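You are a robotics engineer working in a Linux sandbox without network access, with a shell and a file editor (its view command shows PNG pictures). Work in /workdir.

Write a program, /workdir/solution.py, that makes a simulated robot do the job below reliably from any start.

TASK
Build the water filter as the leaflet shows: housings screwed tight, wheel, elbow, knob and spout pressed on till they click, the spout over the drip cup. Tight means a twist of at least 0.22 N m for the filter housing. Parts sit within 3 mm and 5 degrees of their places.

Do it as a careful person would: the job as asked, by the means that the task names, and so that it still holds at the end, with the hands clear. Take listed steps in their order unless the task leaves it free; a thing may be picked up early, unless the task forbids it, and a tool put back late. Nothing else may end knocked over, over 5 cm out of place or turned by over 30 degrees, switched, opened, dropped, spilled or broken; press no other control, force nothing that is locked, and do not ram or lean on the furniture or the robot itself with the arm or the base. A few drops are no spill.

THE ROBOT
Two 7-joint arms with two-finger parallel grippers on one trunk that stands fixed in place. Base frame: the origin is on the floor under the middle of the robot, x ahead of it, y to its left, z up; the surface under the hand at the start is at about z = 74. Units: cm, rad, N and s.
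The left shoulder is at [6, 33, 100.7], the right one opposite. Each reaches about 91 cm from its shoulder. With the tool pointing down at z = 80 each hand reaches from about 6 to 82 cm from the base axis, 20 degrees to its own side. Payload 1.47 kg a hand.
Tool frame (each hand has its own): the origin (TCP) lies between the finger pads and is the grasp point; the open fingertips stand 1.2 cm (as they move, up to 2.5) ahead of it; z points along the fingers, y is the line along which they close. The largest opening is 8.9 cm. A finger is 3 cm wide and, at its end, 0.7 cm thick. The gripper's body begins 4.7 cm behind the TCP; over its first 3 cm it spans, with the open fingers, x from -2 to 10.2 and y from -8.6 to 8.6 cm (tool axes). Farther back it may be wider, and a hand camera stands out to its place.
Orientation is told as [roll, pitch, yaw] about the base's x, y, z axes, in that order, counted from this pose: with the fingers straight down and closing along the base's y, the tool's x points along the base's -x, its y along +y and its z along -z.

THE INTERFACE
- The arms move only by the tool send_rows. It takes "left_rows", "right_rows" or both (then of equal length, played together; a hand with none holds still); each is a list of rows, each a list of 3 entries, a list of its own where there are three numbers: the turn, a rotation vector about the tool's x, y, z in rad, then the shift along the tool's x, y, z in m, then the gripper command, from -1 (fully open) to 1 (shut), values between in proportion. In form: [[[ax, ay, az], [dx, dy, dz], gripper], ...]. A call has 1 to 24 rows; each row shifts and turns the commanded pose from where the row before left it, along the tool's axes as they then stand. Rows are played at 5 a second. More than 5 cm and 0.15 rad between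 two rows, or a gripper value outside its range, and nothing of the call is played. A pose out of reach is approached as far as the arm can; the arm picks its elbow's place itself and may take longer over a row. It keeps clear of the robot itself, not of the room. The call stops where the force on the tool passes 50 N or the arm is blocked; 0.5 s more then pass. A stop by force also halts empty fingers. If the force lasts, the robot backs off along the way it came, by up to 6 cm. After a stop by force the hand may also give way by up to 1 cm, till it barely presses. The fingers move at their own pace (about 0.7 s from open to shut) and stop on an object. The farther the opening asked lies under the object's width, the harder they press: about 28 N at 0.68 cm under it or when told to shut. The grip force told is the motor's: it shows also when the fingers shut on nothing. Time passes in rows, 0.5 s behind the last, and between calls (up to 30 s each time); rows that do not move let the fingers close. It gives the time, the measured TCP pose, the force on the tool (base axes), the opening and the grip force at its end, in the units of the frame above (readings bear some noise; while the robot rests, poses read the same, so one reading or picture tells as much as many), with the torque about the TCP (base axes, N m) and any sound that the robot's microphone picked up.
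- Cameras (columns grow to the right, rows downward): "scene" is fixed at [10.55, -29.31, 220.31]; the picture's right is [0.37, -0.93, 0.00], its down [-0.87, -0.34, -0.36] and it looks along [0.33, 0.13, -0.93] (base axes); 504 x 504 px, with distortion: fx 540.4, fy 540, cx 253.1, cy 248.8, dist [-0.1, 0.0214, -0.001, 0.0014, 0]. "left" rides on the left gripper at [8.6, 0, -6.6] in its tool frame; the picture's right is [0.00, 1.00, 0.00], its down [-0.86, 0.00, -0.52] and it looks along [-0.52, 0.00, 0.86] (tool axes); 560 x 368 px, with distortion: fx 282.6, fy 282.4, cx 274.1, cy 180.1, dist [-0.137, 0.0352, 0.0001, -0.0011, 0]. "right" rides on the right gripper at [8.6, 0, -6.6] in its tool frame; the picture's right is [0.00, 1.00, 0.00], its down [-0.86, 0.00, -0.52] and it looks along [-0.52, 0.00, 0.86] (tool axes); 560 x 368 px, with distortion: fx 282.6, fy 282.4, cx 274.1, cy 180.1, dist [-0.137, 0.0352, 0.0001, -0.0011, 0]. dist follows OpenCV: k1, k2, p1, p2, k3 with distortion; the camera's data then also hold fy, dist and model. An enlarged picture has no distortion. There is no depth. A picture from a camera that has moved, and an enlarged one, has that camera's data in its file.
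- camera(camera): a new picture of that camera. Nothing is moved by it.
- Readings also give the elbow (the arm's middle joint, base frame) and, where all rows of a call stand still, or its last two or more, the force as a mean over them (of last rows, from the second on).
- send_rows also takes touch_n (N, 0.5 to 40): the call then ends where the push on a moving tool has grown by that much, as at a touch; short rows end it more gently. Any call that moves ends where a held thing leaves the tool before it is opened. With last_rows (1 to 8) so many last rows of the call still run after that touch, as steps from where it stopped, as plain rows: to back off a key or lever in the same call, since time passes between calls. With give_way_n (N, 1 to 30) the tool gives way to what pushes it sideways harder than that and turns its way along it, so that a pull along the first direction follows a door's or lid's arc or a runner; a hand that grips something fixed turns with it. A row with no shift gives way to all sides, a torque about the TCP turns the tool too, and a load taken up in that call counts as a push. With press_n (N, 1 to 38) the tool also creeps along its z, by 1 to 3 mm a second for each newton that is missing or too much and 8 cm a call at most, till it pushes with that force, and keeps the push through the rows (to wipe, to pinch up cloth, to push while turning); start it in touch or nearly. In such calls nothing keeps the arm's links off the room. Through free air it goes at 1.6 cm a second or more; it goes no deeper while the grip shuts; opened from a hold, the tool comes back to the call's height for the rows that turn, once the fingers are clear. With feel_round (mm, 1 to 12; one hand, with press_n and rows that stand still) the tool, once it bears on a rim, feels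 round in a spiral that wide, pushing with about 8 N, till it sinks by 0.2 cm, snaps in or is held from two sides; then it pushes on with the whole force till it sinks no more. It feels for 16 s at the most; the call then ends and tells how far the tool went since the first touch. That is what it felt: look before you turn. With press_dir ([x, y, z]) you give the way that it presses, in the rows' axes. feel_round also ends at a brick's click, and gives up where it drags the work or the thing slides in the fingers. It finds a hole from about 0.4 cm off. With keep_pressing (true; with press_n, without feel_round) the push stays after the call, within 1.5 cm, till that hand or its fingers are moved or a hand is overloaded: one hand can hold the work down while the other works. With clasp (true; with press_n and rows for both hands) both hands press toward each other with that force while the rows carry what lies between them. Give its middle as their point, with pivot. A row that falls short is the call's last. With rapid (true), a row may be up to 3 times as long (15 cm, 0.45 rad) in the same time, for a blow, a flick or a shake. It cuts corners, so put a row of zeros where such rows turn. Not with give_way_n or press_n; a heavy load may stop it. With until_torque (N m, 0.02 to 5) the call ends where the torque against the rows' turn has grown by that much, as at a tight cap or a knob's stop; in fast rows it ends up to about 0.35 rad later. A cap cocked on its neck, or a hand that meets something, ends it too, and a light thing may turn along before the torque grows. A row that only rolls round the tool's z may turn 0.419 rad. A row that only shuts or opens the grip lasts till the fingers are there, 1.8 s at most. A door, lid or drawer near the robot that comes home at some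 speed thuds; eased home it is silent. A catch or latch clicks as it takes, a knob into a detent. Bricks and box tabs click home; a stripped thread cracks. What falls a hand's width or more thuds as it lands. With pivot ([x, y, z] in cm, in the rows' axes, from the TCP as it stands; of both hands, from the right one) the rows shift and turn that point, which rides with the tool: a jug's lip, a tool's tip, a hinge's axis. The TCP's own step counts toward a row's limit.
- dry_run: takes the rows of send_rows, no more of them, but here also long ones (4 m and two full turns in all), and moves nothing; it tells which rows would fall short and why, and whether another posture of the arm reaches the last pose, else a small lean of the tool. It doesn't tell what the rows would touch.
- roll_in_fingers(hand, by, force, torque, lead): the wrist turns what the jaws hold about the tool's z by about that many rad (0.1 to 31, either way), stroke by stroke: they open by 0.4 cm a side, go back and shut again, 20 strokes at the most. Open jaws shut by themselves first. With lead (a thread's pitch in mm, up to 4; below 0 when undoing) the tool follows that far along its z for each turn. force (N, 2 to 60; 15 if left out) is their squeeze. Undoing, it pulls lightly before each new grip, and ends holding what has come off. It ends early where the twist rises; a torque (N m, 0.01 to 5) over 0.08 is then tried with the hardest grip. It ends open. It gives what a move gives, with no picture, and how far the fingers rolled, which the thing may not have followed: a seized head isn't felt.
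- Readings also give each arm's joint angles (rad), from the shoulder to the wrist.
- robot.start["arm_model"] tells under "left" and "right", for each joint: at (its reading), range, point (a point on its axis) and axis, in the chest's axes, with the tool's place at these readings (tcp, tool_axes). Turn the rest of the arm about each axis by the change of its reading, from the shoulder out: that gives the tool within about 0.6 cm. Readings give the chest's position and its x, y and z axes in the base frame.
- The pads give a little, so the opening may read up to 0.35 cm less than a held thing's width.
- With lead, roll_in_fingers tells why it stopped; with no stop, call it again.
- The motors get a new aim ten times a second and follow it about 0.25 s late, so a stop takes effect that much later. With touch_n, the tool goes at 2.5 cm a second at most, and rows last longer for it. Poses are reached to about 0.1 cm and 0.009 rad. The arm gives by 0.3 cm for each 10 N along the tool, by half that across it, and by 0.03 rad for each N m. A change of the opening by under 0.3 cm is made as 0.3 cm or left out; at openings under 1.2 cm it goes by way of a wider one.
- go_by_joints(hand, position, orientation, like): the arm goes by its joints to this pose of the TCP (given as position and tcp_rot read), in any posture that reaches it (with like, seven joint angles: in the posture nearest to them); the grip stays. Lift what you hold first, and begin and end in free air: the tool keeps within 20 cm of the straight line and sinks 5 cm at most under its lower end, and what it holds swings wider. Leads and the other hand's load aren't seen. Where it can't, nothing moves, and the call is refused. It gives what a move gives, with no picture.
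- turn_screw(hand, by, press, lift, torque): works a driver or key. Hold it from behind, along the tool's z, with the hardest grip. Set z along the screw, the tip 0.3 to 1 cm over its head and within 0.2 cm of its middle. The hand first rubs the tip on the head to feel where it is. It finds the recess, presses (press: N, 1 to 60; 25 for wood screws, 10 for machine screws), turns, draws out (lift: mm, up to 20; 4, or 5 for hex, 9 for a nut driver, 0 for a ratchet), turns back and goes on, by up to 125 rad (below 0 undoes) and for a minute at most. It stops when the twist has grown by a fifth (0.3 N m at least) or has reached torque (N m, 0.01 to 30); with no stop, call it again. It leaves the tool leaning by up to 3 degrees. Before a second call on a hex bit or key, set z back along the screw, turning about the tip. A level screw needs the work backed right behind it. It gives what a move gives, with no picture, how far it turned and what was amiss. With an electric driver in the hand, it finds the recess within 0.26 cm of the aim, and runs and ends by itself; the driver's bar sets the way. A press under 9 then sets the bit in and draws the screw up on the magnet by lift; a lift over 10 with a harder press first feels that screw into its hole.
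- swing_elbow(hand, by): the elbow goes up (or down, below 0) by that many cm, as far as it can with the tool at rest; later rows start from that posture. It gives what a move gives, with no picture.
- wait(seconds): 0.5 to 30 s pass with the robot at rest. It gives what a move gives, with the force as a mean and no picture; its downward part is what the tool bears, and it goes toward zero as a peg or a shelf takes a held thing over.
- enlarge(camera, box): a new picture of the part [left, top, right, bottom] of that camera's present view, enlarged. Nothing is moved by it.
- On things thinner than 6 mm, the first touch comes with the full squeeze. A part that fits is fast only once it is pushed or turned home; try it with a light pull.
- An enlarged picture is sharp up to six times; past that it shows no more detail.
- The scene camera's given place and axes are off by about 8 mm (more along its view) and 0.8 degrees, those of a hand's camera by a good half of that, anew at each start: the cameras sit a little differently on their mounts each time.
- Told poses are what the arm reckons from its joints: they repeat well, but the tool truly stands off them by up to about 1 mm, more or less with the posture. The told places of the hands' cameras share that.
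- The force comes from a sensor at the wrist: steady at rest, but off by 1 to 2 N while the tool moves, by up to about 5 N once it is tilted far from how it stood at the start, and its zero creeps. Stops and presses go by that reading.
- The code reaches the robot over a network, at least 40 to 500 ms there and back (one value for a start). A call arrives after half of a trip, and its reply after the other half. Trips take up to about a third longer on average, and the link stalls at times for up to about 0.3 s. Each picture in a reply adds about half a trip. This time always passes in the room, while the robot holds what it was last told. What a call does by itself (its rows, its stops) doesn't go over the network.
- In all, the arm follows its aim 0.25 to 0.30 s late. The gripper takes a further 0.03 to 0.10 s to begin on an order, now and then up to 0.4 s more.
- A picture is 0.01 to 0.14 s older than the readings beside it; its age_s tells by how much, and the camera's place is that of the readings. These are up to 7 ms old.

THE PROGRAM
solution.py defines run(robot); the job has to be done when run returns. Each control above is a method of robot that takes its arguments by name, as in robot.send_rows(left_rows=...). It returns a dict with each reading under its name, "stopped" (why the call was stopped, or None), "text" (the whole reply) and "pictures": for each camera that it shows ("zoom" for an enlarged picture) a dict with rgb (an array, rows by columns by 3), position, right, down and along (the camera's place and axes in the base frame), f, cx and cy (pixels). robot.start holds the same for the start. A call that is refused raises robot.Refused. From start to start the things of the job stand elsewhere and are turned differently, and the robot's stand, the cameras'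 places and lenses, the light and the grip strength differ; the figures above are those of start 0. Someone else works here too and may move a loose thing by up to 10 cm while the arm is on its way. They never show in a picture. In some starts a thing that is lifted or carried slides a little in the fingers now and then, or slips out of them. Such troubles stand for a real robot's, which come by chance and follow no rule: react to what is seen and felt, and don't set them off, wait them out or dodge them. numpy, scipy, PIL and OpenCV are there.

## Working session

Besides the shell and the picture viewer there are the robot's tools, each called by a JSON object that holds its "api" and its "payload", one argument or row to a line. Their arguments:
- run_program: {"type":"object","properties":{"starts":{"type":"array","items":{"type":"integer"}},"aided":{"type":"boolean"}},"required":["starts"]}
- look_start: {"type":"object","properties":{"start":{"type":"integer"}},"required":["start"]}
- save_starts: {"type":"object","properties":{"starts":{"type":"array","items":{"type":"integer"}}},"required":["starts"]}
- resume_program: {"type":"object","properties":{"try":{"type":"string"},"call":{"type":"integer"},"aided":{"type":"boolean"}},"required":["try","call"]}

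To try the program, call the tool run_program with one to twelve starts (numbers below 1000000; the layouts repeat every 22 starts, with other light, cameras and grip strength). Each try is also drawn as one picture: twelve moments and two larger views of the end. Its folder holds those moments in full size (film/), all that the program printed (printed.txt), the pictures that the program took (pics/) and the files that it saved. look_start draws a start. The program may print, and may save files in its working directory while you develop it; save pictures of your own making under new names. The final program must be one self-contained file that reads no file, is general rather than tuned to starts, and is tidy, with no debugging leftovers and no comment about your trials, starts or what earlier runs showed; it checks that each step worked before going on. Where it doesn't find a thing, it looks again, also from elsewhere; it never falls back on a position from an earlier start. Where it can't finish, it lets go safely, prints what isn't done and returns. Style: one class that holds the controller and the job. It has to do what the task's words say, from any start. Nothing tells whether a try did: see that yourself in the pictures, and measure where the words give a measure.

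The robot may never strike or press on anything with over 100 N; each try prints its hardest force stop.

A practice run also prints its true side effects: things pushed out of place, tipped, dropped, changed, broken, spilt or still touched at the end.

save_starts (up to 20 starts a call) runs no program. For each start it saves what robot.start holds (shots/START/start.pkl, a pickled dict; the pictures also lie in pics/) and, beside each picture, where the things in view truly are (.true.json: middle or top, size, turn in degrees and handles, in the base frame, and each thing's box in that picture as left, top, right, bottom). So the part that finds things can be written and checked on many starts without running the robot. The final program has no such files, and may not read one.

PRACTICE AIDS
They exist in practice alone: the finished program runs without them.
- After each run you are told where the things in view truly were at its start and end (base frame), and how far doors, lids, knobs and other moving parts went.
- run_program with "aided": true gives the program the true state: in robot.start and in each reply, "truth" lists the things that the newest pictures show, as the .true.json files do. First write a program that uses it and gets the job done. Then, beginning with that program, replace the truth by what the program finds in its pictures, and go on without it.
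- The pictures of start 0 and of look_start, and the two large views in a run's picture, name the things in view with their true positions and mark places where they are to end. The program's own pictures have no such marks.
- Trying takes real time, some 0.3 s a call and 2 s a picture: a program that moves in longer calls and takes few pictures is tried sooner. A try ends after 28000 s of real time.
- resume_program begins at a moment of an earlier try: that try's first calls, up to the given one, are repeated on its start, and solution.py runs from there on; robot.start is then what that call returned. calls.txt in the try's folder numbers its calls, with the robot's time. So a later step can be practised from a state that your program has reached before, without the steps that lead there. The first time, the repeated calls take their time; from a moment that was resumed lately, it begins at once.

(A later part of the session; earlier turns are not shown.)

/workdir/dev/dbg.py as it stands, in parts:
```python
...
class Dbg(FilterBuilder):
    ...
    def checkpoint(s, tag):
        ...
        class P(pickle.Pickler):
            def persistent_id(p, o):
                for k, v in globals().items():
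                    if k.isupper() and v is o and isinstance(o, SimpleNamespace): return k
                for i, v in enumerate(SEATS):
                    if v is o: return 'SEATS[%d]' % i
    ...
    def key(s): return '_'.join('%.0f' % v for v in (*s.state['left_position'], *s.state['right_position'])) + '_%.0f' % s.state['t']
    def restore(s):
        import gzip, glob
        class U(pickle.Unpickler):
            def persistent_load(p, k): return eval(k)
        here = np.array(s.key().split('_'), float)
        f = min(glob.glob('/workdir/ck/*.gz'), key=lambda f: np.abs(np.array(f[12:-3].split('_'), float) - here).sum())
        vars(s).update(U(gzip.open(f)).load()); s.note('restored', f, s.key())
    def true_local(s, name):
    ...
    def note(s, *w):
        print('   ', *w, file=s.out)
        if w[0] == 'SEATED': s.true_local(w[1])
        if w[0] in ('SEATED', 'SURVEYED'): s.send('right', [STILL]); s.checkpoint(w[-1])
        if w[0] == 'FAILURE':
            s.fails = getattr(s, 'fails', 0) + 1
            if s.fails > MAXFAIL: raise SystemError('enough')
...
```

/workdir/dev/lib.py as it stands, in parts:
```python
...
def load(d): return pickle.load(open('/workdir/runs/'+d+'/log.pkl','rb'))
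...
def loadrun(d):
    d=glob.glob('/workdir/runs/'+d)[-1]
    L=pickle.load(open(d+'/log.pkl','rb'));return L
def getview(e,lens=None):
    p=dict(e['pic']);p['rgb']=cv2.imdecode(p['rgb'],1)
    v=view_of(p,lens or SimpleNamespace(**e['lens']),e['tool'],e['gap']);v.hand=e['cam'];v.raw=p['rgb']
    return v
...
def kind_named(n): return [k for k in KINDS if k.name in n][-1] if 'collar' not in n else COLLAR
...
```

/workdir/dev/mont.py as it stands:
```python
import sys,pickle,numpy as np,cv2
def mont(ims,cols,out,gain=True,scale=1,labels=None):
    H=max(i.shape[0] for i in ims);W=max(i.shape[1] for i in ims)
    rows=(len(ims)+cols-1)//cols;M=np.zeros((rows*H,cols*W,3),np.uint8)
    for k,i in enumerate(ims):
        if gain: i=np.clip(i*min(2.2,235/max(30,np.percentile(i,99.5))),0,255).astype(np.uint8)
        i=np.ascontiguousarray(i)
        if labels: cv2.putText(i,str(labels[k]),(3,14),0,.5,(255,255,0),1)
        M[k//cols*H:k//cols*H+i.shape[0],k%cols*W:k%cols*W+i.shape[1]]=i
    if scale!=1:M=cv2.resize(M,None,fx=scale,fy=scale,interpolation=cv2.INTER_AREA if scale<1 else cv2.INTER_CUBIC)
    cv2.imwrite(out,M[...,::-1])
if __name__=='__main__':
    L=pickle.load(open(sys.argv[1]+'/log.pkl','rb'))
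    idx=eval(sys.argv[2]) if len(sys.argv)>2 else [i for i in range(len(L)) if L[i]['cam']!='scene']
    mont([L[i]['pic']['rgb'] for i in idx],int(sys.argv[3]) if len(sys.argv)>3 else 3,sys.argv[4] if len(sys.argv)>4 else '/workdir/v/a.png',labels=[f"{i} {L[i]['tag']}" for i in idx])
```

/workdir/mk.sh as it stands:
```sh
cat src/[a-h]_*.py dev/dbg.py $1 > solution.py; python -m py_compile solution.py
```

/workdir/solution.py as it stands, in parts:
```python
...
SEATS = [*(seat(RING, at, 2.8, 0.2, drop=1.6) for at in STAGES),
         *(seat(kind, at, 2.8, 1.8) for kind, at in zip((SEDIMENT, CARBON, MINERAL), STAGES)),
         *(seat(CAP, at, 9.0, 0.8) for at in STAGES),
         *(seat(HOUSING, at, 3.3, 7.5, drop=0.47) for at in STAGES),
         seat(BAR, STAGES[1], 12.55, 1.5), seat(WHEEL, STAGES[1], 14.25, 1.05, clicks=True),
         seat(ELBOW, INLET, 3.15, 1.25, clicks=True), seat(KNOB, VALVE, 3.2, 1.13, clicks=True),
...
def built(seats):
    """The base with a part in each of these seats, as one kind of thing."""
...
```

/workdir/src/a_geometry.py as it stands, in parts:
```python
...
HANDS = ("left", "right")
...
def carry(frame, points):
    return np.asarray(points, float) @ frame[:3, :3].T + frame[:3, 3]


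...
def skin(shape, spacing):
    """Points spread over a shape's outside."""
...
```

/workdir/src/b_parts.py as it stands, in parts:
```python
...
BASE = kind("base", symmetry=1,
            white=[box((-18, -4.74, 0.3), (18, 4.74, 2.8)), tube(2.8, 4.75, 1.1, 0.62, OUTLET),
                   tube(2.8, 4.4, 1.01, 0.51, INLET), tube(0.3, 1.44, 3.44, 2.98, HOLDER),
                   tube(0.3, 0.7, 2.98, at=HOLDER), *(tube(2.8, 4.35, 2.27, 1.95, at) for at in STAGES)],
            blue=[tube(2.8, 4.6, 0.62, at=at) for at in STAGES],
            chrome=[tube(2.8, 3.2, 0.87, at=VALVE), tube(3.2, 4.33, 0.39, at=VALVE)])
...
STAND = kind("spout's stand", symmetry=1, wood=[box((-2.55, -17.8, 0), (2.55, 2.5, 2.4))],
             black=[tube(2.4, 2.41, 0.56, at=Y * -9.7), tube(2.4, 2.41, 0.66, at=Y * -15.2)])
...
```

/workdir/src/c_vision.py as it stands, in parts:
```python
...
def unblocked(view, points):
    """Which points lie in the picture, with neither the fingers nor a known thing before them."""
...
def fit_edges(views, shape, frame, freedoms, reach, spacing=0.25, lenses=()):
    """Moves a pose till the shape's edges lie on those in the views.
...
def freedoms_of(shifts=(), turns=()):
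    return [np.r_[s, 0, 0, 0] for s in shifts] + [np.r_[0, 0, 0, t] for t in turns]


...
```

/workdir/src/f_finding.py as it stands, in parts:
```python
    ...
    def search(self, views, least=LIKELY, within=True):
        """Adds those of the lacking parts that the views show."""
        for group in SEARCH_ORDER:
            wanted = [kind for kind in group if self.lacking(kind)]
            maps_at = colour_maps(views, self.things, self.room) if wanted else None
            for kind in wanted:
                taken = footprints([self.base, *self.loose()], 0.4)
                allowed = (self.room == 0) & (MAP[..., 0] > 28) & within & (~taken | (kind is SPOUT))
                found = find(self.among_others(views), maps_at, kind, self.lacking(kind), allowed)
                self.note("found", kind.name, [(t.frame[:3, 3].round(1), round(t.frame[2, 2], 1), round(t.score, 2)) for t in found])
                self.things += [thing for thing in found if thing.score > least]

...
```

{"api": "run_program", "payload": {
  "starts": [23],
  "aided": true
}}

```text
start 23: the program ran to its end; ended at 96 s after 42 calls; force stops 0; side effects: none; picture: runs/023_start23/film.png
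truly, at the start (base frame, cm): water filter base middle [61.4, -8.5, 76.4], turned -90.0 degrees; sealing ring middle [56.0, 32.5, 75.4], turned 88.0 degrees; sediment cartridge middle [43.9, 10.4, 77.5], turned 54.0 degrees; cartridge cap middle [46.4, -50.7, 75.1], turned 31.0 degrees; sealing ring middle [55.8, 25.0, 75.4], turned 88.0 degrees; carbon cartridge middle [42.2, -4.8, 77.5], turned 167.0 degrees; cartridge cap middle [38.0, -17.4, 75.1], turned -134.0 degrees; sealing ring middle [55.6, 17.5, 75.4], turned 88.0 degrees; mineral cartridge middle [74.8, 11.0, 77.5], turned -68.0 degrees; cartridge cap middle [46.8, -27.4, 75.1], turned 96.0 degrees; top bar middle [76.3, -4.5, 75.4], turned -89.0 degrees; spout collar middle [74.2, -20.6, 75.0], turned 111.0 degrees; drip cup middle [46.7, -15.2, 75.1], turned -94.0 degrees; drip grid middle [55.9, -42.0, 75.3], turned 74.0 degrees; filter housing middle [46.3, 34.6, 76.7], turned 89.0 degrees; filter housing middle [84.4, 23.4, 76.7], turned 92.0 degrees
truly, at the end (base frame, cm): water filter base middle [61.4, -8.5, 76.4], turned -90.0 degrees; sealing ring middle [56.0, 32.5, 75.4], turned 88.0 degrees; sediment cartridge middle [43.9, 10.4, 77.5], turned 54.0 degrees; cartridge cap middle [46.4, -50.7, 75.1], turned 31.0 degrees; sealing ring middle [55.8, 25.0, 75.4], turned 88.0 degrees; carbon cartridge middle [42.2, -4.8, 77.5], turned 167.0 degrees; cartridge cap middle [38.0, -17.4, 75.1], turned -134.0 degrees; sealing ring middle [55.6, 17.5, 75.4], turned 88.0 degrees; mineral cartridge middle [74.8, 11.0, 77.5], turned -68.0 degrees; cartridge cap middle [46.8, -27.4, 75.1], turned 96.0 degrees; top bar middle [76.3, -4.5, 75.4], turned -89.0 degrees; spout collar middle [74.2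, -20.6, 75.0], turned 111.0 degrees; drip cup middle [46.7, -15.2, 75.1], turned -94.0 degrees; drip grid middle [55.9, -42.0, 75.3], turned 74.0 degrees; filter housing middle [46.3, 34.6, 76.7], turned 89.0 degrees; filter housing middle [84.4, 23.4, 76.7], turned 92.0 degrees
olution.py", line 1611, in build
    self.note("SURVEYED")
    ~~~~~~~~~^^^^^^^^^^^^
  File "solution.py", line 1670, in note
    if w[0] in ('SEATED', 'SURVEYED'): s.send('right', [STILL]); s.checkpoint(w[-1])
                                                                 ~~~~~~~~~~~~^^^^^^^
  File "solution.py", line 1647, in checkpoint
    with gzip.open('/workdir/ck/%s.gz' % s.key(), 'wb', 1) as f: P(f).dump(d)
                                                                 ~~~~~~~~~^^^
_pickle.PicklingError: Can't pickle <class '<run_path>.Solid'>: import of module '<run_path>' failed
```

```bash
cd /workdir; python - <<'E'
p='/workdir/dev/dbg.py';s=open(p).read()
s=s.replace("                for i, v in enumerate(SEATS):","                if o is s.base.kind: return 'None'\n                for i, v in enumerate(SEATS):")
s=s.replace("s.note('restored', f, s.key())","s.base.kind = built(s.filled); s.note('restored', f, s.key())")
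open(p,'w').write(s)
p='/workdir/src/f_finding.py';s=open(p).read()
s=s.replace("[(t.frame[:3, 3].round(1), round(t.frame[2, 2], 1), round(t.score, 2)) for t in found]","*['(%.1f %.1f %.1f) up %.1f s %.2f' % (*t.frame[:3, 3], t.frame[2, 2], t.score) for t in found]")
open(p,'w').write(s)
E
rm -f ck/*; sh mk.sh dev/x0.py; python -m pyflakes solution.py
```

```text
python3.13: No module named pyflakes
```

{"api": "run_program", "payload": {
  "starts": [23],
  "aided": true
}}

```text
start 23: the program ran to its end; ended at 953 s after 412 calls; force stops 0; side effects: none; picture: runs/024_start23/film.png
truly, at the start (base frame, cm): water filter base middle [61.4, -8.5, 76.4], turned -90.0 degrees; sealing ring middle [56.0, 32.5, 75.4], turned 88.0 degrees; sediment cartridge middle [43.9, 10.4, 77.5], turned 54.0 degrees; cartridge cap middle [46.4, -50.7, 75.1], turned 31.0 degrees; sealing ring middle [55.8, 25.0, 75.4], turned 88.0 degrees; carbon cartridge middle [42.2, -4.8, 77.5], turned 167.0 degrees; cartridge cap middle [38.0, -17.4, 75.1], turned -134.0 degrees; sealing ring middle [55.6, 17.5, 75.4], turned 88.0 degrees; mineral cartridge middle [74.8, 11.0, 77.5], turned -68.0 degrees; cartridge cap middle [46.8, -27.4, 75.1], turned 96.0 degrees; top bar middle [76.3, -4.5, 75.4], turned -89.0 degrees; spout collar middle [74.2, -20.6, 75.0], turned 111.0 degrees; drip cup middle [46.7, -15.2, 75.1], turned -94.0 degrees; drip grid middle [55.9, -42.0, 75.3], turned 74.0 degrees; filter housing middle [46.3, 34.6, 76.7], turned 89.0 degrees; filter housing middle [84.4, 23.4, 76.7], turned 92.0 degrees
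truly, at the end (base frame, cm): water filter base middle [60.7, -8.0, 76.4], turned -89.0 degrees; sealing ring middle [64.5, 3.0, 77.0], turned 60.0 degrees; sediment cartridge middle [64.5, 3.0, 80.3], turned -43.0 degrees; cartridge cap middle [64.9, -13.6, 84.1], turned 33.0 degrees; sealing ring middle [64.9, -13.6, 77.0], turned -2.0 degrees; carbon cartridge middle [64.7, -5.3, 80.3], turned -56.0 degrees; cartridge cap middle [64.8, -5.6, 84.4], turned 3.0 degrees; sealing ring middle [64.7, -5.4, 77.0], turned 33.0 degrees; mineral cartridge middle [64.9, -13.6, 80.3], turned -96.0 degrees; cartridge cap middle [64.5, 3.0, 84.1], turned 8.0 degrees; top bar middle [34.1, -39.2, 75.4], turned -60.0 degrees; spout collar middle [47.4, 2.0, 75.0], turned -68.0 degrees; drip cup middle [44.7, -16.1, 75.1], turned -89.0 degrees; drip grid middle [55.9, -42.0, 75.3], turned 74.0 degrees; filter housing middle [64.5, 2.9, 82.7], turned 88.0 degrees; filter housing middle [84.4, 23.4, 76.7], turned 92.0 degrees
Trying again: the fingers met something on their way to the sealing ring.
Trying again: the left arm found no way.
Trying again: the left arm found no way.
Trying again: the filter housing does not go into its place.
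Trying again: the left arm was stopped on its way.
ll last):
  File "solution.py", line 1698, in run
    try: main(s)
         ~~~~^^^
  File "solution.py", line 1702, in main
    if not s.resumed: return s.build()
                             ~~~~~~~^^
  File "solution.py", line 1614, in build
    self.persist(self.advance, seat)
    ~~~~~~~~~~~~^^^^^^^^^^^^^^^^^^^^
  File "solution.py", line 1605, in persist
    self.note("FAILURE", failure)
    ~~~~~~~~~^^^^^^^^^^^^^^^^^^^^
  File "solution.py", line 1674, in note
    if s.fails > MAXFAIL: raise SystemError('enough')
                          ^^^^^^^^^^^^^^^^^^^^^^^^^^^
SystemError: enough
```

```bash
cd /workdir; cat > dev/o.sh <<'E'
grep -v -e route -e 'go_b.*[0-9]  $' -e 'z \[1.2' -e '^[0-9]* send . .* g [0-9.]* [0-9.]*  $' -e '^[0-9]* pic' -e '    found' /workdir/runs/$1*/out.txt | sed 's/  */ /g;s/\[ /[/g' | cut -c1-${2:-220}
E
cat > dev/b.sh <<'E'
grep -e TAKE -e FAIL -e STAGE -e PARK -e CHECKP -e height -e REFUSED -e Error -e real -e heard -e 'left the tool' /workdir/runs/$1*/out.txt | sed 's/  */ /g;s/\[ /[/g' | cut -c1-${2:-200}
E
sh dev/b.sh 024 400
```

```text
 CHECKPOINT SURVEYED call 41 t 91.9
 STAGE top bar 2.4 [34.09 -39.21 74.25]
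 TAKE top bar right cost 1.8 lean 15 w 2.62 [76.36 -4.35 74. ]
 height [0.05 0.05 0.11]
 STAGE spout collar 3.7 [47.08 2.01 74.25]
 TAKE spout collar right cost 1.7 lean 15 w 3.5 [74.24 -20.41 74. ]
 height [0.03 0.05 -0.01]
 TAKE sealing ring left cost 0.1 lean 0 w 1.04 [55.63 32.55 75.22]
 FAILURE the fingers met something on their way to the sealing ring
 TAKE sealing ring left cost 0.1 lean 0 w 1.04 [55.94 32.6 75.22]
 height [0.04 -0.04 0.11]
 CHECKPOINT sealing ring call 102 t 215.9
 TAKE sealing ring left cost 0.1 lean 0 w 1.04 [55.5 17.47 75.22]
 height [-0. -0.04 0. ]
 CHECKPOINT sealing ring call 119 t 242.6
 STAGE sealing ring 0.2 [36.07 2.86 74.25]
 TAKE sealing ring left cost 0.1 lean 0 w 1.04 [55.72 25.02 75.22]
 height [-0.02 0.06 0.13]
 TAKE sealing ring right cost 0.1 lean 0 w 1.04 [36.07 2.93 74. ]
 height [0.01 0.02 0.35]
 height [0.04 -0. 0.24]
 CHECKPOINT sealing ring call 160 t 312.4
 TAKE sediment cartridge left cost 0.1 lean 0 w 3.56 [43.84 10.48 74. ]
 height [0. 0.09 1.75]
 height 0.1481846824795099
 CHECKPOINT sediment cartridge call 179 t 354.8
 TAKE carbon cartridge left cost 0.5 lean 0 w 3.56 [42.1 -4.76 74. ]
 height [-0.06 0.05 1.82]
 height 0.1543184034832592
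 CHECKPOINT carbon cartridge call 197 t 405.6
 TAKE mineral cartridge left cost 0.8 lean 15 w 3.56 [74.74 11.23 74. ]
 height [-0. -0.02 0.13]
 CHECKPOINT mineral cartridge call 215 t 437.2
 TAKE cartridge cap right cost 0.1 lean 0 w 1.38 [46.78 -27.35 74. ]
 height [0.09 0.01 0.04]
 CHECKPOINT cartridge cap call 235 t 478.9
 TAKE cartridge cap left cost 0.7 lean 0 w 1.38 [37.88 -17.38 74. ]
 height [0.07 0.01 0.07]
 CHECKPOINT cartridge cap call 254 t 513.1
 TAKE cartridge cap right cost 2.7 lean 30 w 1.38 [46.31 -50.62 74. ]
 height [0.04 -0. 0.14]
 CHECKPOINT cartridge cap call 274 t 548.0
 TAKE filter housing left cost 2.6 lean 30 w 5.52 [46.18 40.03 76.76]
 height [-0.01 -0. 0.27]
 TAKE filter housing left cost 0.1 lean 0 w 5.52 [65.45 2.61 78.04]
 CHECKPOINT filter housing call 305 t 678.6
 TAKE filter housing left cost 3.6 lean 60 w 5.52 [64.01 29.16 76.76]
REFUSED go_by_joints it found no way there; nothing moved
REFUSED go_by_joints it found no way there; nothing moved
REFUSED go_by_joints it found no way there; nothing moved
 FAILURE the left arm found no way
REFUSED go_by_joints it found no way there; nothing moved
REFUSED go_by_joints it found no way there; nothing moved
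REFUSED go_by_joints it found no way there; nothing moved
 TAKE filter housing left cost 2.9 lean 45 w 5.52 [55.59 32.03 77.96]
REFUSED go_by_joints it found no way there; nothing moved
REFUSED go_by_joints it found no way there; nothing moved
REFUSED go_by_joints it found no way there; nothing moved
 FAILURE the left arm found no way
REFUSED go_by_joints it found no way there; nothing moved
REFUSED go_by_joints it found no way there; nothing moved
REFUSED go_by_joints it found no way there; nothing moved
 TAKE filter housing left cost 2.5 lean 30 w 5.52 [49.8 33.86 77.42]
 height [-0.05 0.25 0.48]
 height 0.47087083350801606
 height [0.05 0.15 0.48]
 height 0.47432445062054285
 height [0.07 0.12 0.49]
 height 0.4611485084948157
 FAILURE the filter housing does not go into its place
 height [0.12 0.04 0.33]
 TAKE filter housing left cost 0.9 lean 15 w 5.52 [39.03 -3.91 74. ]
400 go_b l p [54.43 -6.47 94.93] F [1.2 0.6 -0.1] M [0.06 0.09 0. ] g 0.0 20.5 heard: thud stopped (left hand): the held thing left the tool heard: thud
 FAILURE the left arm was stopped on its way
 self.note("FAILURE", failure)
 if s.fails > MAXFAIL: raise SystemError('enough')
SystemError: enough
 real 585 s, cpu 35 s, sim 953 s
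```

View /workdir/runs/024_start23/film.png

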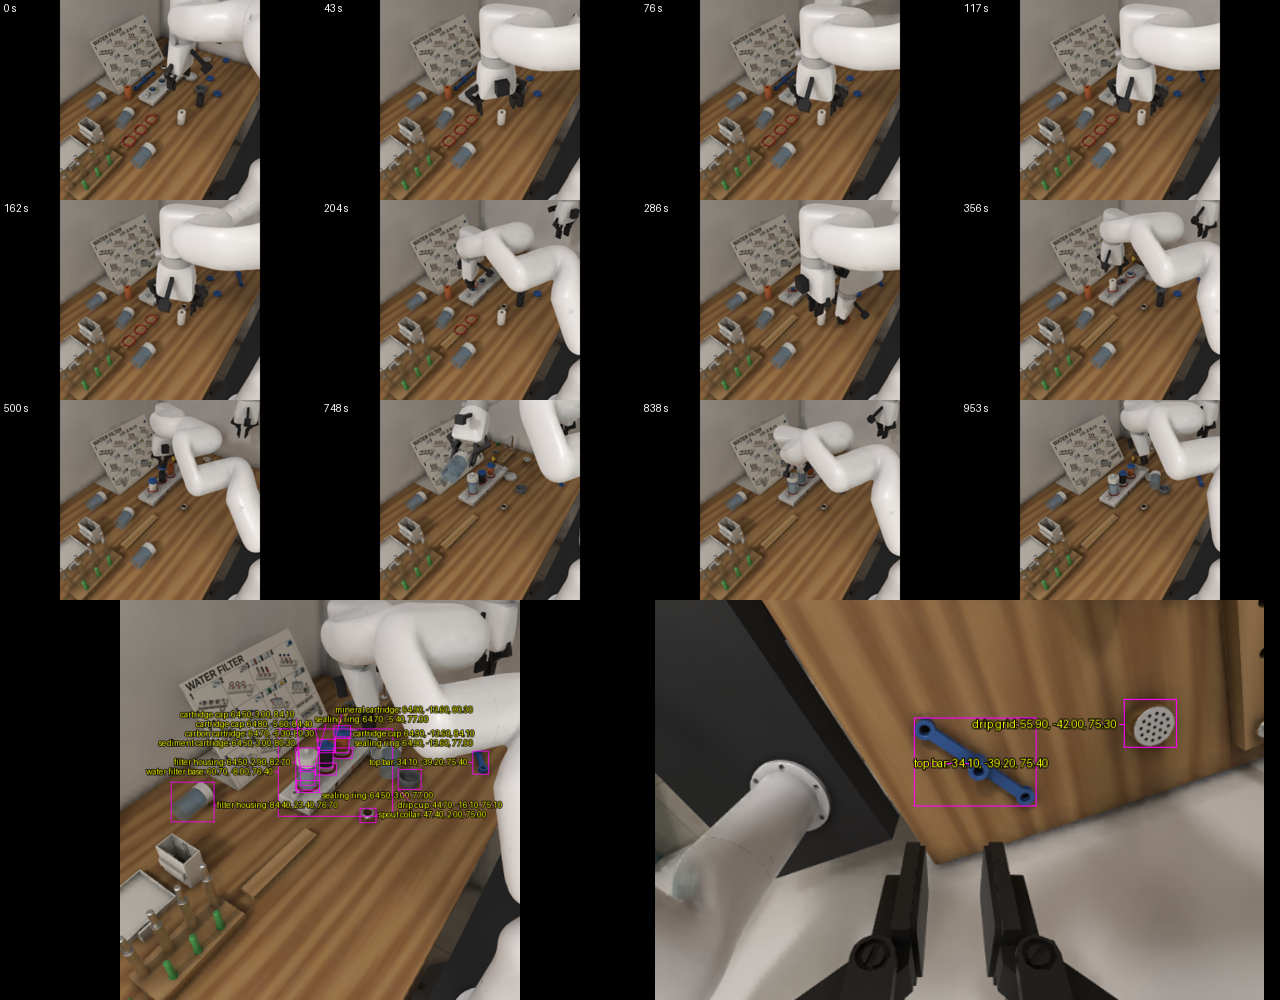

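```bash
cd /workdir; sh dev/o.sh 024 200 | sed -n 1,125p
```

```text
1 go_b l p [36.18 29.97 104.88] F [0.3 -0.2 -0.1] M [0.04 0.04 0.01] g 8.89 0.0 
2 go_b r p [44.53 -25.74 128.27] F [0.1 -0.6 0. ] M [0.09 0.02 -0.01] g 8.89 0.0 
3 go_b r p [45.99 -25.01 106.25] F [0.2 -0.5 0.4] M [0.1 0.03 -0.02] g 8.89 0.0 
5 go_b r p [69.4 -24.53 103.15] F [-0.1 -0.7 -0.4] M [0.09 -0.03 0.08] g 8.89 0.1 
7 go_b r p [68.62 -34.28 104.29] F [-0.3 -1.1 -0.4] M [0.14 -0.06 0.09] g 8.89 0.0 
9 go_b r p [52.47 -7.5 106.33] F [0.1 0.3 -0.2] M [-0.03 0.01 -0.01] g 8.89 0.1 
11 go_b r p [36.23 -30.02 104.88] F [0.1 -0.1 0.1] M [0.02 0.02 0. ] g 8.89 0.0 
12 go_b l p [52.48 7.57 106.38] F [0.7 -0.2 -0.2] M [0.02 0.09 -0.03] g 8.89 0.0 
14 go_b l p [68.59 34.36 104.35] F [0.9 -0.5 -0.7] M [0.06 0.05 0.06] g 8.89 0.1 
16 go_b l p [66.08 21.68 100.67] F [0.5 -0.2 -0.3] M [0.03 0.04 0.02] g 8.89 0.1 
18 go_b l p [50.51 23.51 106.12] F [0.1 -0.4 0.1] M [0.05 0.02 0.01] g 8.89 0.0 
20 go_b l p [36.28 30.01 104.86] F [-0.3 -0.2 0. ] M [0.02 -0.05 0. ] g 8.89 0.0 
21 go_b r p [31.28 -32.88 100.37] F [0.1 -0.3 0. ] M [0.06 0.02 0.01] g 8.89 0.0 
23 go_b r p [36.29 -29.93 104.83] F [-0.1 0.2 0.1] M [-0.02 -0.02 0. ] g 8.89 0.0 
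24 go_b l p [61.31 -4.84 94.3 ] F [0.8 -0.2 -0.5] M [-0.01 0.11 -0.04] g 8.89 0.1 
26 go_b l p [57.52 -8.4 93.47] F [0.3 -0.3 -0.1] M [0.02 0.03 -0.01] g 8.89 0.0 
28 go_b l p [64.8 -1.06 93.46] F [0.6 0.2 0.6] M [-0.03 0.1 -0.03] g 8.89 0.1 
30 go_b l p [36.21 30. 104.8 ] F [0. 0.2 0.5] M [-0.04 -0.01 0.01] g 8.89 0.1 
31 go_b r p [61.3 -11.91 94.28] F [-0.3 0.4 -0.2] M [-0.04 -0.04 -0.03] g 8.89 0.1 
33 go_b r p [57.57 -8.33 93.45] F [0.3 0.2 0.1] M [-0.01 0.05 -0.01] g 8.89 0.1 
35 go_b r p [64.84 -15.67 93.45] F [-0.1 0.1 0.1] M [-0.02 0. 0. ] g 8.89 0.2 
37 go_b r p [74.3 -37.05 97.17] F [0.1 -0.1 -0.1] M [0.03 0.03 0. ] g 8.89 0.1 
39 go_b r p [70.37 -33.02 95.09] F [0.2 -0.2 0.1] M [0.04 0.03 0. ] g 8.89 0.0 
 SURVEYED
41 send r p [70.36 -33.02 95.11] F [0.2 -0.2 0. ] M [0.05 0.03 0. ] g 8.89 0.0 
 CHECKPOINT SURVEYED call 41 t 91.9
 STAGE top bar 2.4 [34.09 -39.21 74.25]
 TAKE top bar right cost 1.8 lean 15 w 2.62 [76.36 -4.35 74. ]
42 send r p [70.36 -33.02 95.11] F [0. -0.3 0. ] M [0.05 0. 0.01] g 4.99 0.0 
43 go_b r p [69.9 -8.01 98.94] F [0. 0.3 -0.1] M [-0.02 0.02 0. ] g 4.99 0.1 
44 go_b r p [75.88 -4.32 85.14] F [0.2 -0.1 0. ] M [0.02 0.03 0. ] g 4.99 0.1 
 refit top bar [-0.1 -0.11 0. ] 0.78
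46 send r {'touch_n': 12} p [75.83 -4.51 81.36] F [0.1 0.2 0. ] M [-0.01 0.02 0. ] g 4.99 0.1 
47 send r {'touch_n': 6} p [75.7 -4.44 77.99] F [-0.1 0. -0.1] M [0. -0.01 0. ] g 4.99 0.0 
48 send r p [75.7 -4.43 78.03] F [-0.2 -0.1 0. ] M [-0.03 -0.01 0.01] g 2.52 26.8 
49 send r p [75.81 -4.5 85. ] F [0.3 0.1 -0.9] M [0. 0.03 -0.01] g 2.52 26.7 
50 go_b r p [69.88 -8.39 90.97] F [0.3 0.1 -0.4] M [-0.01 0.05 -0.01] g 2.52 27.0 
51 go_b r p [56.25 -28.56 89.29] F [0.1 0. -0.4] M [0. 0.04 0. ] g 2.52 26.9 
52 go_b r p [33.61 -39.52 81.29] F [0. 0.2 -0.4] M [-0.02 0.01 -0.01] g 2.52 27.0 
 load [-0.1 0.02 -0.08] [-0.01 0.01 -0. ] 0.81
 load [-0.08 0.01 -0.11] [-0.01 0.01 -0.01] 0.81
54 send r {'touch_n': 8} p [33.51 -39.51 78.72] F [0.1 0.2 -0.3] M [-0.03 0.03 -0.01] g 2.52 27.1 
55 send r {'touch_n': 5} p [33.58 -39.5 78.03] F [-0.2 0.4 -0.3] M [-0.06 -0.03 -0.02] g 2.52 27.4 stopped in row 6 (right hand): TOUCH
 height [0.05 0.05 0.11]
56 send r p [33.57 -39.51 78.03] F [-0.1 0.2 -0.1] M [-0.03 -0.01 -0.01] g 3.43 0.0 
57 send r p [33.41 -39.5 84.98] F [0. 0.1 -0.3] M [0. 0. 0.] g 3.43 0.0 
 refit top bar [-0.03 0.02 0. ] 0.76
 STAGE spout collar 3.7 [47.08 2.01 74.25]
 TAKE spout collar right cost 1.7 lean 15 w 3.5 [74.24 -20.41 74. ]
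59 send r p [33.41 -39.5 85. ] F [0.1 0.1 -0.1] M [-0.01 0.02 -0.01] g 5.93 0.0 
60 go_b r p [54.75 -32.77 88.23] F [0. 0.1 -0.1] M [0. 0. 0.] g 5.93 0.1 
61 go_b r p [73.81 -20.4 84. ] F [0.1 -0.1 0. ] M [0.02 0.02 0.01] g 5.93 0.1 
 refit spout collar [0.3 -0.33 0. ] 0.7
63 send r {'touch_n': 12} p [74.01 -20.75 80.51] F [-0.1 -0.1 0. ] M [0.02 -0.01 0. ] g 5.93 0.0 
64 send r {'touch_n': 6} p [74.07 -20.78 77.03] F [0.1 -0.1 0. ] M [0.02 0.03 0. ] g 5.93 0.0 
65 send r p [74.06 -20.77 77.04] F [0. -0.1 0.1] M [0.02 0.02 0.01] g 3.56 26.4 
66 send r p [74.09 -20.77 83.94] F [-0.1 0.1 -0.2] M [-0.01 -0.01 -0.01] g 3.56 26.6 
67 go_b r p [74.12 -20.79 98.03] F [-0.4 0.3 0.2] M [-0.03 -0.02 -0.02] g 3.56 27.2 
68 go_b r p [47.63 1.97 80.25] F [-0.2 0.2 0.4] M [-0.02 -0.04 0. ] g 3.56 26.8 
 load [0.02 -0.01 -0.01] [-0. 0. 0.] 0.39
 load [0.04 0.01 0. ] [-0.01 -0.01 0. ] 0.44
70 send r {'touch_n': 8} p [47.46 1.99 77.89] F [-0.5 0.2 0.3] M [-0.03 -0.08 0.01] g 3.56 26.7 
71 send r {'touch_n': 5} p [47.52 2.04 77.05] F [-0.3 -0.1 1.2] M [-0.02 -0.04 0. ] g 3.56 26.8 stopped in row 8 (right hand): TOUCH
 height [0.03 0.05 -0.01]
72 send r p [47.53 2.05 77.05] F [-0.3 0.1 0.6] M [-0.01 -0.05 0.01] g 4.29 0.1 
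73 send r p [47.47 1.93 84.03] F [-0.6 0.3 0.4] M [-0.04 -0.08 0. ] g 4.29 0.1 
 refit spout collar [-0.12 -0.1 0. ] 0.71
 TAKE sealing ring left cost 0.1 lean 0 w 1.04 [55.63 32.55 75.22]
75 send l p [36.23 29.98 104.8 ] F [0.3 0.1 0.2] M [0. 0.03 0. ] g 3.41 0.0 
76 go_b r p [36.22 -29.99 104.91] F [0.1 0.3 0.6] M [-0.02 0. 0. ] g 4.29 0.0 
77 go_b l p [57.81 32.57 84.68] F [0.3 0. -0.5] M [0. 0.04 -0.01] g 3.41 0.0 
 refit sealing ring [0.3 0.05 0. ] 0.88
79 send l {'touch_n': 12} p [58.56 32.7 82.03] F [-0.7 0. 9.6] M [0.92 -0.06 0.08] g 3.41 0.0 
80 send l {'touch_n': 6} p [58.71 32.77 81.89] F [0. 0.1 -0.4] M [0. 0.01 0. ] g 3.41 0.0 stopped in row 3 (left hand): TOUCH
 FAILURE the fingers met something on their way to the sealing ring
81 send l {'touch_n': 15} p [58.56 32.74 89. ] F [0.1 -0.2 -0.2] M [0.03 0.02 0. ] g 3.41 0.0 
82 go_b l p [58.67 27.72 98.34] F [0.4 0.3 0.2] M [-0.04 0.05 0.04] g 3.41 0.1 
84 go_b l p [58.72 20.96 95.87] F [0. 0. -0.3] M [0.02 -0.01 0.01] g 3.41 0.1 
 refit sealing ring [0. -0.01 0. ] 0.84
 refit sealing ring [-0.03 -0.18 0. ] 0.88
 refit sealing ring [-0.03 -0.04 0. ] 0.85
 refit filter housing [0.2 -0.06 0. ] 0.65
 refit filter housing [0.22 -0.04 0. ] 0.69
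 refit filter housing [-0.02 -0.12 0. ] 0.66
 TAKE sealing ring left cost 0.1 lean 0 w 1.04 [55.94 32.6 75.22]
86 send l p [58.75 20.99 95.85] F [-0.1 -0.1 -0.5] M [0.03 -0.03 0.01] g 3.41 0.1 
87 go_b l p [54.26 34.23 84.82] F [0.1 0. -0.1] M [0.01 0.02 0. ] g 3.41 0.0 
 refit sealing ring [0.07 -0.03 0. ] 0.89
89 send l {'touch_n': 12} p [54.43 34.15 81.26] F [0.4 0.1 -0.1] M [-0.01 0.07 0.01] g 3.41 0.1 
90 send l {'touch_n': 6} p [54.47 34.13 77.76] F [0.1 0. 0.1] M [0.01 0. 0.01] g 3.41 0.0 
91 send l p [54.47 34.13 77.77] F [0.2 -0.2 -0.1] M [0.03 0.02 0. ] g 0.96 26.7 
92 send l p [54.49 34.08 84.76] F [0.1 0.1 -0.6] M [-0.01 0.02 0. ] g 0.96 27.3 
93 go_b l p [64.9 4.67 83.82] F [0.1 -0.1 0. ] M [0.02 0.01 0.01] g 0.96 26.7 
 refit base [0.03 -0.24 0. ] 0.7
 load [-0.02 -0.02 -0.09] [0.01 -0.01 0. ] 0.53
 load [0.03 -0. -0.23] [0.01 -0.02 0. ] 0.59
 off [0.05 -0.14 -3.11]
95 send l {'touch_n': 8} p [65.06 4.54 81.44] F [0. -0.5 0.5] M [0.06 -0.01 -0.01] g 0.96 27.2 
 refit base [0.07 -0.08 0. ] 0.68
 load [0.05 0.04 0.05] [-0. 0. 0.] 0.72
 load [-0. 0.01 0.12] [-0.01 -0.01 0. ] 0.78
 off [0.02 -0.14 -0.57]
97 send l {'touch_n': 8} p [65.02 4.5 81.46] F [0.1 -0.1 0.3] M [0.03 0.01 0.01] g 0.96 26.8 
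98 send l {'touch_n': 5} p [65.14 4.4 80.95] F [0.3 -0.2 2. ] M [-0.01 -0.01 0. ] g 0.96 26.5 
 height [0.04 -0.04 0.11]
99 send l p [65.12 4.48 80.92] F [-0.3 0.9 2.8] M [-0.01 -0.01 0.01] g 1.56 0.0 
100 send l p [65.13 4.46 87.88] F [0. 0.5 0.2] M [-0.08 -0.02 0. ] g 1.56 0.1 
 refit sealing ring [0.08 0. 0. ] 0.55
 SEATED sealing ring
 TRUE sealing ring [-10.8 0.55 3.9 ] z [2.9 4.9] tilt 14 yaw 148.0 size [5.5, 5.5, 0.5] base [61.4, -8.5, 76.4] -90.0
102 send r p [36.25 -29.99 104.87] F [-0.3 -0.1 0.4] M [0.01 -0.04 -0.01] g 4.29 0.0 
 CHECKPOINT sealing ring call 102 t 215.9
 TAKE sealing ring left cost 0.1 lean 0 w 1.04 [55.5 17.47 75.22]
103 send l p [65.14 4.47 87.86] F [-0.1 0.5 0.1] M [-0.07 -0.02 0. ] g 3.35 0.1 
104 go_b l p [53.53 18.64 84.82] F [0. -0.3 0. ] M [0.04 0. 0. ] g 3.35 0.1 
 refit sealing ring [0.05 0.08 0. ] 0.92
106 send l {'touch_n': 12} p [53.6 18.67 81.22] F [0.1 -0.1 0.1] M [0. 0.01 0.01] g 3.35 0.1 
107 send l {'touch_n': 6} p [53.6 18.69 77.78] F [0.1 -0.2 0. ] M [0.03 0.02 0.01] g 3.35 0.1 
108 send l p [53.59 18.69 77.78] F [0.3 0. 0. ] M [0. 0.04 0.01] g 0.96 27.0 
109 send l p [53.58 18.68 84.84] F [-0.2 0. -0.5] M [0. -0.02 0.01] g 0.99 26.6 
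110 go_b l p [65.55 -3.93 83.86] F [0.1 0.2 -0.3] M [-0.03 0.02 0. ] g 0.96 27.6 
 refit base [-0.06 0.18 0. ] 0.73
 load [0.03 -0.03 -0.1 ] [0.01 -0.01 -0. ] 0.61
 load [0.07 -0.01 -0.16] [0.01 -0.01 -0. ] 0.58
 off [-0. 0.25 -3.01]
```

```bash
cd /workdir; cat > dev/o.sh <<'E'
grep -v -e route -e 'go_b.*[0-9] *$' -e 'z \[1.2' -e '^[0-9]* send . .* g [0-9.]* [0-9.]* *$' -e '^[0-9]* pic' -e '    found' -e SEATED /workdir/runs/$1*/out.txt | sed 's/  */ /g;s/\[ /[/g' | cut -c1-${2:-220}
E
sh dev/o.sh 024 300 | sed -n '/call 160/,/call 215/p' | grep -v 'TRUE seal'; python - <<'E'
import json,glob
seen={}
for f in glob.glob('/workdir/shots/*/pics/*.true.json'):
    for t in json.load(open(f))['things']:
        seen.setdefault(t['name'],[]).append((t['foot_top_z'][1]-74,*t['centre'][:2]))
import numpy as np
for k,v in seen.items(): v=np.array(v);print(k,len(v),'top',v[:,0].max().round(1),'x',v[:,1].min(),v[:,1].max(),'y',v[:,2].min(),v[:,2].max())
E
```

```text
 CHECKPOINT sealing ring call 160 t 312.4
 TAKE sediment cartridge left cost 0.1 lean 0 w 3.56 [43.84 10.48 74. ]
 refit sediment cartridge [0. -0.02 0. ] 0.93
 refit base [0.04 -0.11 0. ] 0.74
 load [-0.02 -0.02 -0.05] [0. 0.02 -0. ] 0.7
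 load [0.06 -0.02 -0.18] [0. 0.02 0. ] 0.7
 off [0.03 -0.12 -4.54]
 refit base [0.01 0. 0. ] 0.74
 load [0.14 -0.03 -0.05] [0. 0. -0.] 0.76
 load [0.14 -0.03 -0.05] [0. 0. -0.] 0.78
 off [0.08 -0.09 -2.36]
174 send l {'touch_n': 5} p [65.48 2.47 85.33] F [-0.8 0.1 -0.4] M [0.06 -0.03 0.01] g 3.48 24.5 stopped in row 5 (left hand): TOUCH
 height [0. 0.09 1.75]
175 send l {'press_n': 8, 'feel_round': 3} p [65.22 2.48 83.72] F [0. -0.3 -0.3] M [0.05 -0.01 0.02] g 3.48 25.0 the left tool went since the first touch: [-0.27, 0.05, 0.04] stopped in row 3 (left hand): it sank and bears again, or is held from two sides
 height 0.1481846824795099
 refit sediment cartridge [-0.1 0.05 0. ] 0.79
 TRUE sediment cartridge [-10.8 0.45 6.3 ] z [2.8 9.8] tilt 0 yaw 45.0 size [3.5, 3.5, 7.0] base [61.4, -8.5, 76.4] -90.0
 CHECKPOINT sediment cartridge call 179 t 354.8
 TAKE carbon cartridge left cost 0.5 lean 0 w 3.56 [42.1 -4.76 74. ]
 refit carbon cartridge [0.05 -0.02 0. ] 0.9
 refit base [0.01 0.1 0. ] 0.85
 load [-0.15 0.03 -0.02] [-0. -0.01 -0. ] 0.71
 load [-0.1 0.02 -0.12] [-0. -0.02 0. ] 0.77
 off [0.11 -0.03 -4.69]
 refit base [0.02 -0.03 0. ] 0.85
 load [-0.04 -0.01 -0.03] [0. -0.01 0. ] 0.78
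 load [0.1 -0.03 -0.11] [0.01 -0.01 0. ] 0.8
 off [0.07 0.05 -2.23]
192 send l {'touch_n': 5} p [64.87 -5.37 85.3 ] F [-0.2 -0.1 -1. ] M [0. -0.03 0.02] g 3.59 27.2 stopped in row 5 (left hand): TOUCH
 height [-0.06 0.05 1.82]
193 send l {'press_n': 8, 'feel_round': 3} p [64.95 -5.46 83.62] F [0.4 3.5 5.8] M [0.14 0. 0.01] g 3.59 26.5 the left tool went since the first touch: [-0.01, -0.06, -0.04]
 height 0.1543184034832592
 refit carbon cartridge [-0.06 0.06 0. ] 0.8
 TRUE carbon cartridge [-2.5 0.55 6.3 ] z [2.8 9.8] tilt 0 yaw 33.0 size [3.5, 3.5, 7.0] base [61.4, -8.5, 76.4] -90.0
 CHECKPOINT carbon cartridge call 197 t 405.6
 TAKE mineral cartridge left cost 0.8 lean 15 w 3.56 [74.74 11.23 74. ]
 refit mineral cartridge [-0.09 -0.16 0. ] 0.72
 refit base [-0.06 0.19 0. ] 0.88
 load [0.12 -0.02 -0.05] [0. 0.01 0. ] 0.73
 load [0.21 -0.01 -0.23] [0. -0. -0.] 0.74
 off [-0.09 0.24 -4.53]
 refit base [-0.01 -0.03 0. ] 0.87
 load [0.02 0.01 -0.05] [0. -0. 0.] 0.75
 load [0.11 0. -0.24] [0. -0.02 0. ] 0.76
 off [-0. 0.05 -2.35]
211 send l {'touch_n': 5} p [65.21 -13.84 83.98] F [1. -0.7 0.1] M [0.03 0.01 0.01] g 3.56 27.2 stopped in row 14 (left hand): TOUCH
 height [-0. -0.02 0.13]
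 refit mineral cartridge [-0.08 0.06 0. ] 0.81
 TRUE mineral cartridge [5.8 0.45 6.3 ] z [2.8 9.8] tilt 0 yaw 352.0 size [3.5, 3.5, 7.0] base [61.4, -8.5, 76.4] -90.0
 CHECKPOINT mineral cartridge call 215 t 437.2
water filter base 60 top 4.8 x 48.1 62.9 y -14.2 1.7
sealing ring 180 top 1.7 x 41.7 62.1 y 12.7 39.8
sediment cartridge 60 top 7.0 x 34.9 92.6 y -8.1 40.8
cartridge cap 180 top 2.2 x 35.5 90.3 y -53.0 -4.4
carbon cartridge 60 top 7.0 x 37.7 86.7 y -7.5 36.3
mineral cartridge 60 top 7.0 x 35.5 87.2 y 7.2 38.3
top bar 60 top 2.8 x 73.4 76.3 y -17.6 5.3
spout collar 60 top 1.9 x 35.4 88.0 y -45.4 -3.5
drip cup 60 top 2.2 x 33.6 91.2 y -43.1 -9.1
drip grid 60 top 2.6 x 39.5 86.0 y -51.9 -17.9
filter housing 120 top 5.4 x 36.5 89.5 y 8.2 37.1
```

```bash
cd /workdir/dev; cat > t16.py <<'E'
from lib import *
L=loadrun('024*')['pics']
ls={h:SimpleNamespace(**[e for e in L if e['cam']==h][-1]['lens']) for h in HANDS}
print({h:ls[h].error for h in HANDS})
B=[f for n,f in L[17]['things'] if n=='base'][0]
def items(e): return [(kind_named(n).shape if 'stand' not in n else STAND.shape,f) for n,f in e['things'] if n!='base']
vs=[]
for i,e in enumerate(L):
    if e['n']>172: break
    v=getview(e,ls[e['cam']]);v.blockers=items(e if i>16 else L[17]);v.i=i;v.n=e['n']
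    if unblocked(v,carry(B,BASE.shape.skin[:100])).mean()>.2: vs.append(v)
def each():
    for v in vs:
        f,s=fit_edges([v],BASE.shape,B,freedoms_of([.3*X,.3*Y],[Z*.005]),.3,.25)
        print(v.i,v.n,v.hand,v.told[:3,3].round(0),(f-B)[:2,3].round(2),round(s,2))
print(B[:3,3]);each()
for r in (.3,.2):B,s=fit_edges(vs,BASE.shape,B,freedoms_of([X,Y],[Z*.03]),r,.3,list(ls.values()))
print(B[:3,3],{h:ls[h].error for h in HANDS});each()
E
python t16.py
```

```text
{'left': array([ 0.113,  0.041, -0.114,  0.   ,  0.   ,  0.002]), 'right': array([-0.183, -0.127, -0.266,  0.005,  0.009, -0.002])}
[64.805 -8.393 74.   ]
0 4 right [ 46. -30. 116.] [0.05 0.11] 0.43
1 6 right [ 72. -22. 113.] [-0.01  0.09] 0.45
2 8 right [ 70. -40. 113.] [-0.03  0.05] 0.41
3 10 right [ 56.  -4. 116.] [0.08 0.01] 0.41
4 13 left [ 56.   4. 116.] [ 0.04 -0.03] 0.46
5 15 left [ 70.  40. 113.] [-0.05 -0.43] 0.43
8 22 right [ 24. -26. 105.] [0.17 0.28] 0.43
9 25 left [ 65.  -8. 104.] [-0.01  0.03] 0.58
10 27 left [47. -8. 98.] [-0.04  0.01] 0.47
11 29 left [65.  9. 98.] [ 0.   -0.02] 0.48
12 32 right [ 65.  -8. 104.] [ 0.   -0.04] 0.48
13 34 right [47. -8. 98.] [ 0.01 -0.03] 0.39
14 36 right [ 65. -26.  98.] [-0.01 -0.02] 0.44
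15 38 right [ 78. -41. 107.] [-0.03  0.14] 0.37
18 53 right [ 25. -45.  85.] [0.2  0.25] 0.41
19 58 right [ 25. -45.  89.] [0.12 0.18] 0.36
20 62 right [ 64. -20.  88.] [-0.09  0.02] 0.42
27 94 left [57.  2. 90.] [ 0.03 -0.24] 0.36
28 96 left [57.  2. 88.] [ 0.1  -0.32] 0.3
29 101 left [57.  2. 95.] [ 0.03 -0.22] 0.48
31 111 left [57. -4. 90.] [ 0.03 -0.14] 0.36
32 113 left [57. -4. 88.] [ 0.04 -0.11] 0.29
33 118 left [57. -4. 95.] [-0.01 -0.09] 0.49
38 146 right [68. -6. 91.] [-0.05 -0.09] 0.37
39 148 right [68. -6. 88.] [-0.05 -0.12] 0.33
40 152 right [68. -6. 89.] [-0.02 -0.08] 0.34
41 154 right [68. -6. 88.] [-0.05 -0.09] 0.3
42 159 right [68. -6. 94.] [-0.04 -0.02] 0.44
43 164 left [35.  8. 94.] [-0.12  0.  ] 0.37
44 170 left [63. 11. 95.] [ 0.01 -0.2 ] 0.36
45 172 left [63. 11. 92.] [ 0.01 -0.19] 0.47
[64.82  -8.416 74.   ] {'left': array([ 0.279,  0.098,  0.01 ,  0.003, -0.005,  0.002]), 'right': array([-0.134, -0.195, -0.24 ,  0.003,  0.008, -0.001])}
0 4 right [ 46. -30. 116.] [0.07 0.11] 0.43
1 6 right [ 72. -22. 113.] [-0.    0.12] 0.46
2 8 right [ 70. -40. 113.] [-0.03  0.08] 0.41
3 10 right [ 56.  -4. 116.] [0.05 0.04] 0.41
4 13 left [ 56.   4. 116.] [ 0.06 -0.01] 0.44
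5 15 left [ 70.  40. 113.] [-0.01 -0.14] 0.43
8 22 right [ 24. -26. 105.] [0.15 0.26] 0.44
9 25 left [ 65.  -8. 104.] [-0.04  0.04] 0.54
10 27 left [47. -8. 98.] [-0.04  0.05] 0.41
11 29 left [65.  9. 98.] [ 0.02 -0.02] 0.44
12 32 right [ 65.  -8. 104.] [ 0.02 -0.01] 0.48
13 34 right [47. -8. 98.] [-0.01  0.01] 0.36
14 36 right [ 65. -26.  98.] [-0.03 -0.01] 0.43
15 38 right [ 78. -41. 107.] [-0.01  0.15] 0.37
18 53 right [ 25. -45.  85.] [0.19 0.23] 0.41
19 58 right [ 25. -45.  89.] [0.13 0.17] 0.36
20 62 right [ 64. -20.  88.] [-0.11  0.08] 0.48
27 94 left [57.  2. 90.] [-0.01 -0.09] 0.38
28 96 left [57.  2. 88.] [ 0.07 -0.16] 0.31
29 101 left [57.  2. 95.] [-0.01 -0.1 ] 0.49
31 111 left [57. -4. 90.] [ 0.03 -0.01] 0.42
32 113 left [57. -4. 88.] [ 0.04 -0.01] 0.35
33 118 left [57. -4. 95.] [-0.01 -0.  ] 0.52
38 146 right [68. -6. 91.] [-0.03 -0.03] 0.38
39 148 right [68. -6. 88.] [-0.05 -0.06] 0.35
40 152 right [68. -6. 89.] [-0.02 -0.03] 0.35
41 154 right [68. -6. 88.] [-0.03 -0.03] 0.32
42 159 right [68. -6. 94.] [-0.01  0.04] 0.43
43 164 left [35.  8. 94.] [-0.2   0.04] 0.37
44 170 left [63. 11. 95.] [ 0.02 -0.17] 0.36
45 172 left [63. 11. 92.] [ 0.05 -0.17] 0.49
```

```bash
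cd /workdir; python - <<'E'
import json,glob,collections
seen={}
for f in glob.glob('/workdir/shots/*/pics/*.true.json'):
    for t in json.load(open(f))['things']:
        seen.setdefault(t['name'],collections.Counter())[tuple(t['size'])]+=1
for k,v in seen.items(): print(k,dict(v))
E
grep -h TRUE runs/019*/out.txt runs/018*/out.txt runs/024*/out.txt | cut -c1-90 | sort | uniq | head -50
```

```text
water filter base {(36.0, 16.6, 4.8): 60}
sealing ring {(5.5, 5.5, 0.5): 180}
sediment cartridge {(3.5, 3.5, 7.0): 60}
cartridge cap {(4.3, 4.3, 2.2): 180}
carbon cartridge {(3.5, 3.5, 7.0): 60}
mineral cartridge {(3.5, 3.5, 7.0): 60}
top bar {(19.1, 2.5, 2.8): 60}
spout collar {(3.5, 3.5, 2.0): 60}
drip cup {(5.8, 5.8, 2.2): 60}
drip grid {(5.1, 5.1, 2.6): 60}
filter housing {(5.4, 5.4, 10.8): 120}
    TRUE carbon cartridge [-2.5   0.55  6.3 ] z [2.8 9.8] tilt 0 yaw 33.0 size [3.5, 3.5, 
    TRUE carbon cartridge [-2.59  0.58  6.3 ] z [2.8 9.8] tilt 0 yaw 96.0 size [3.5, 3.5, 
    TRUE cartridge cap [ 5.7   0.45 10.1 ] z [ 9.  11.2] tilt 0 yaw 122.0 size [4.3, 4.3, 
    TRUE cartridge cap [ 5.82  0.67 10.1 ] z [ 9.  11.2] tilt 0 yaw 43.0 size [4.3, 4.3, 2
    TRUE cartridge cap [-0.59 14.95  1.1 ] z [0.  2.2] tilt 0 yaw 28.0 size [4.3, 4.3, 2.2
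    TRUE cartridge cap [-10.81   0.51  10.1 ] z [ 9.  11.2] tilt 0 yaw 192.0 size [4.3, 4.
    TRUE cartridge cap [-10.9    0.45  10.1 ] z [ 9.  11.2] tilt 0 yaw 97.0 size [4.3, 4.3
    TRUE cartridge cap [-17.41  17.49   1.1 ] z [0.  2.2] tilt 0 yaw 227.0 size [4.3, 4.3,
    TRUE cartridge cap [-2.59  0.58 10.1 ] z [ 9.  11.2] tilt 0 yaw 203.0 size [4.3, 4.3, 
    TRUE cartridge cap [-2.6   0.55 10.1 ] z [ 9.  11.2] tilt 0 yaw 91.0 size [4.3, 4.3, 2
    TRUE filter housing [-10.8    0.55   8.7 ] z [ 3.3 14.1] tilt 0 yaw 176.0 size [5.4, 5
    TRUE mineral cartridge [5.8  0.45 6.3 ] z [2.8 9.8] tilt 0 yaw 352.0 size [3.5, 3.5, 7
    TRUE mineral cartridge [5.82 0.67 6.3 ] z [2.8 9.8] tilt 0 yaw 119.0 size [3.5, 3.5, 7
    TRUE sealing ring [-10.8    0.55   3.9 ] z [2.9 4.9] tilt 14 yaw 148.0 size [5.5, 5.5,
    TRUE sealing ring [-2.5   0.65  4.  ] z [2.6 5.3] tilt 17 yaw 123.0 size [5.5, 5.5, 0.
    TRUE sealing ring [-2.5   0.65  4.  ] z [2.7 5.3] tilt 17 yaw 123.0 size [5.5, 5.5, 0.
    TRUE sealing ring [-26.    -9.35   1.4 ] z [1.2 1.7] tilt 0 yaw 178.0 size [5.5, 5.5, 
    TRUE sealing ring [-33.5   -9.15   1.4 ] z [1.2 1.7] tilt 0 yaw 178.0 size [5.5, 5.5, 
    TRUE sealing ring [5.7  0.55 3.  ] z [2.8 3.3] tilt 0 yaw 87.0 size [5.5, 5.5, 0.5] ba
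    TRUE sediment cartridge [-10.8    0.45   6.3 ] z [2.8 9.8] tilt 0 yaw 45.0 size [3.5, 
    TRUE sediment cartridge [-10.82   0.61   6.3 ] z [2.8 9.8] tilt 0 yaw 257.0 size [3.5,
```

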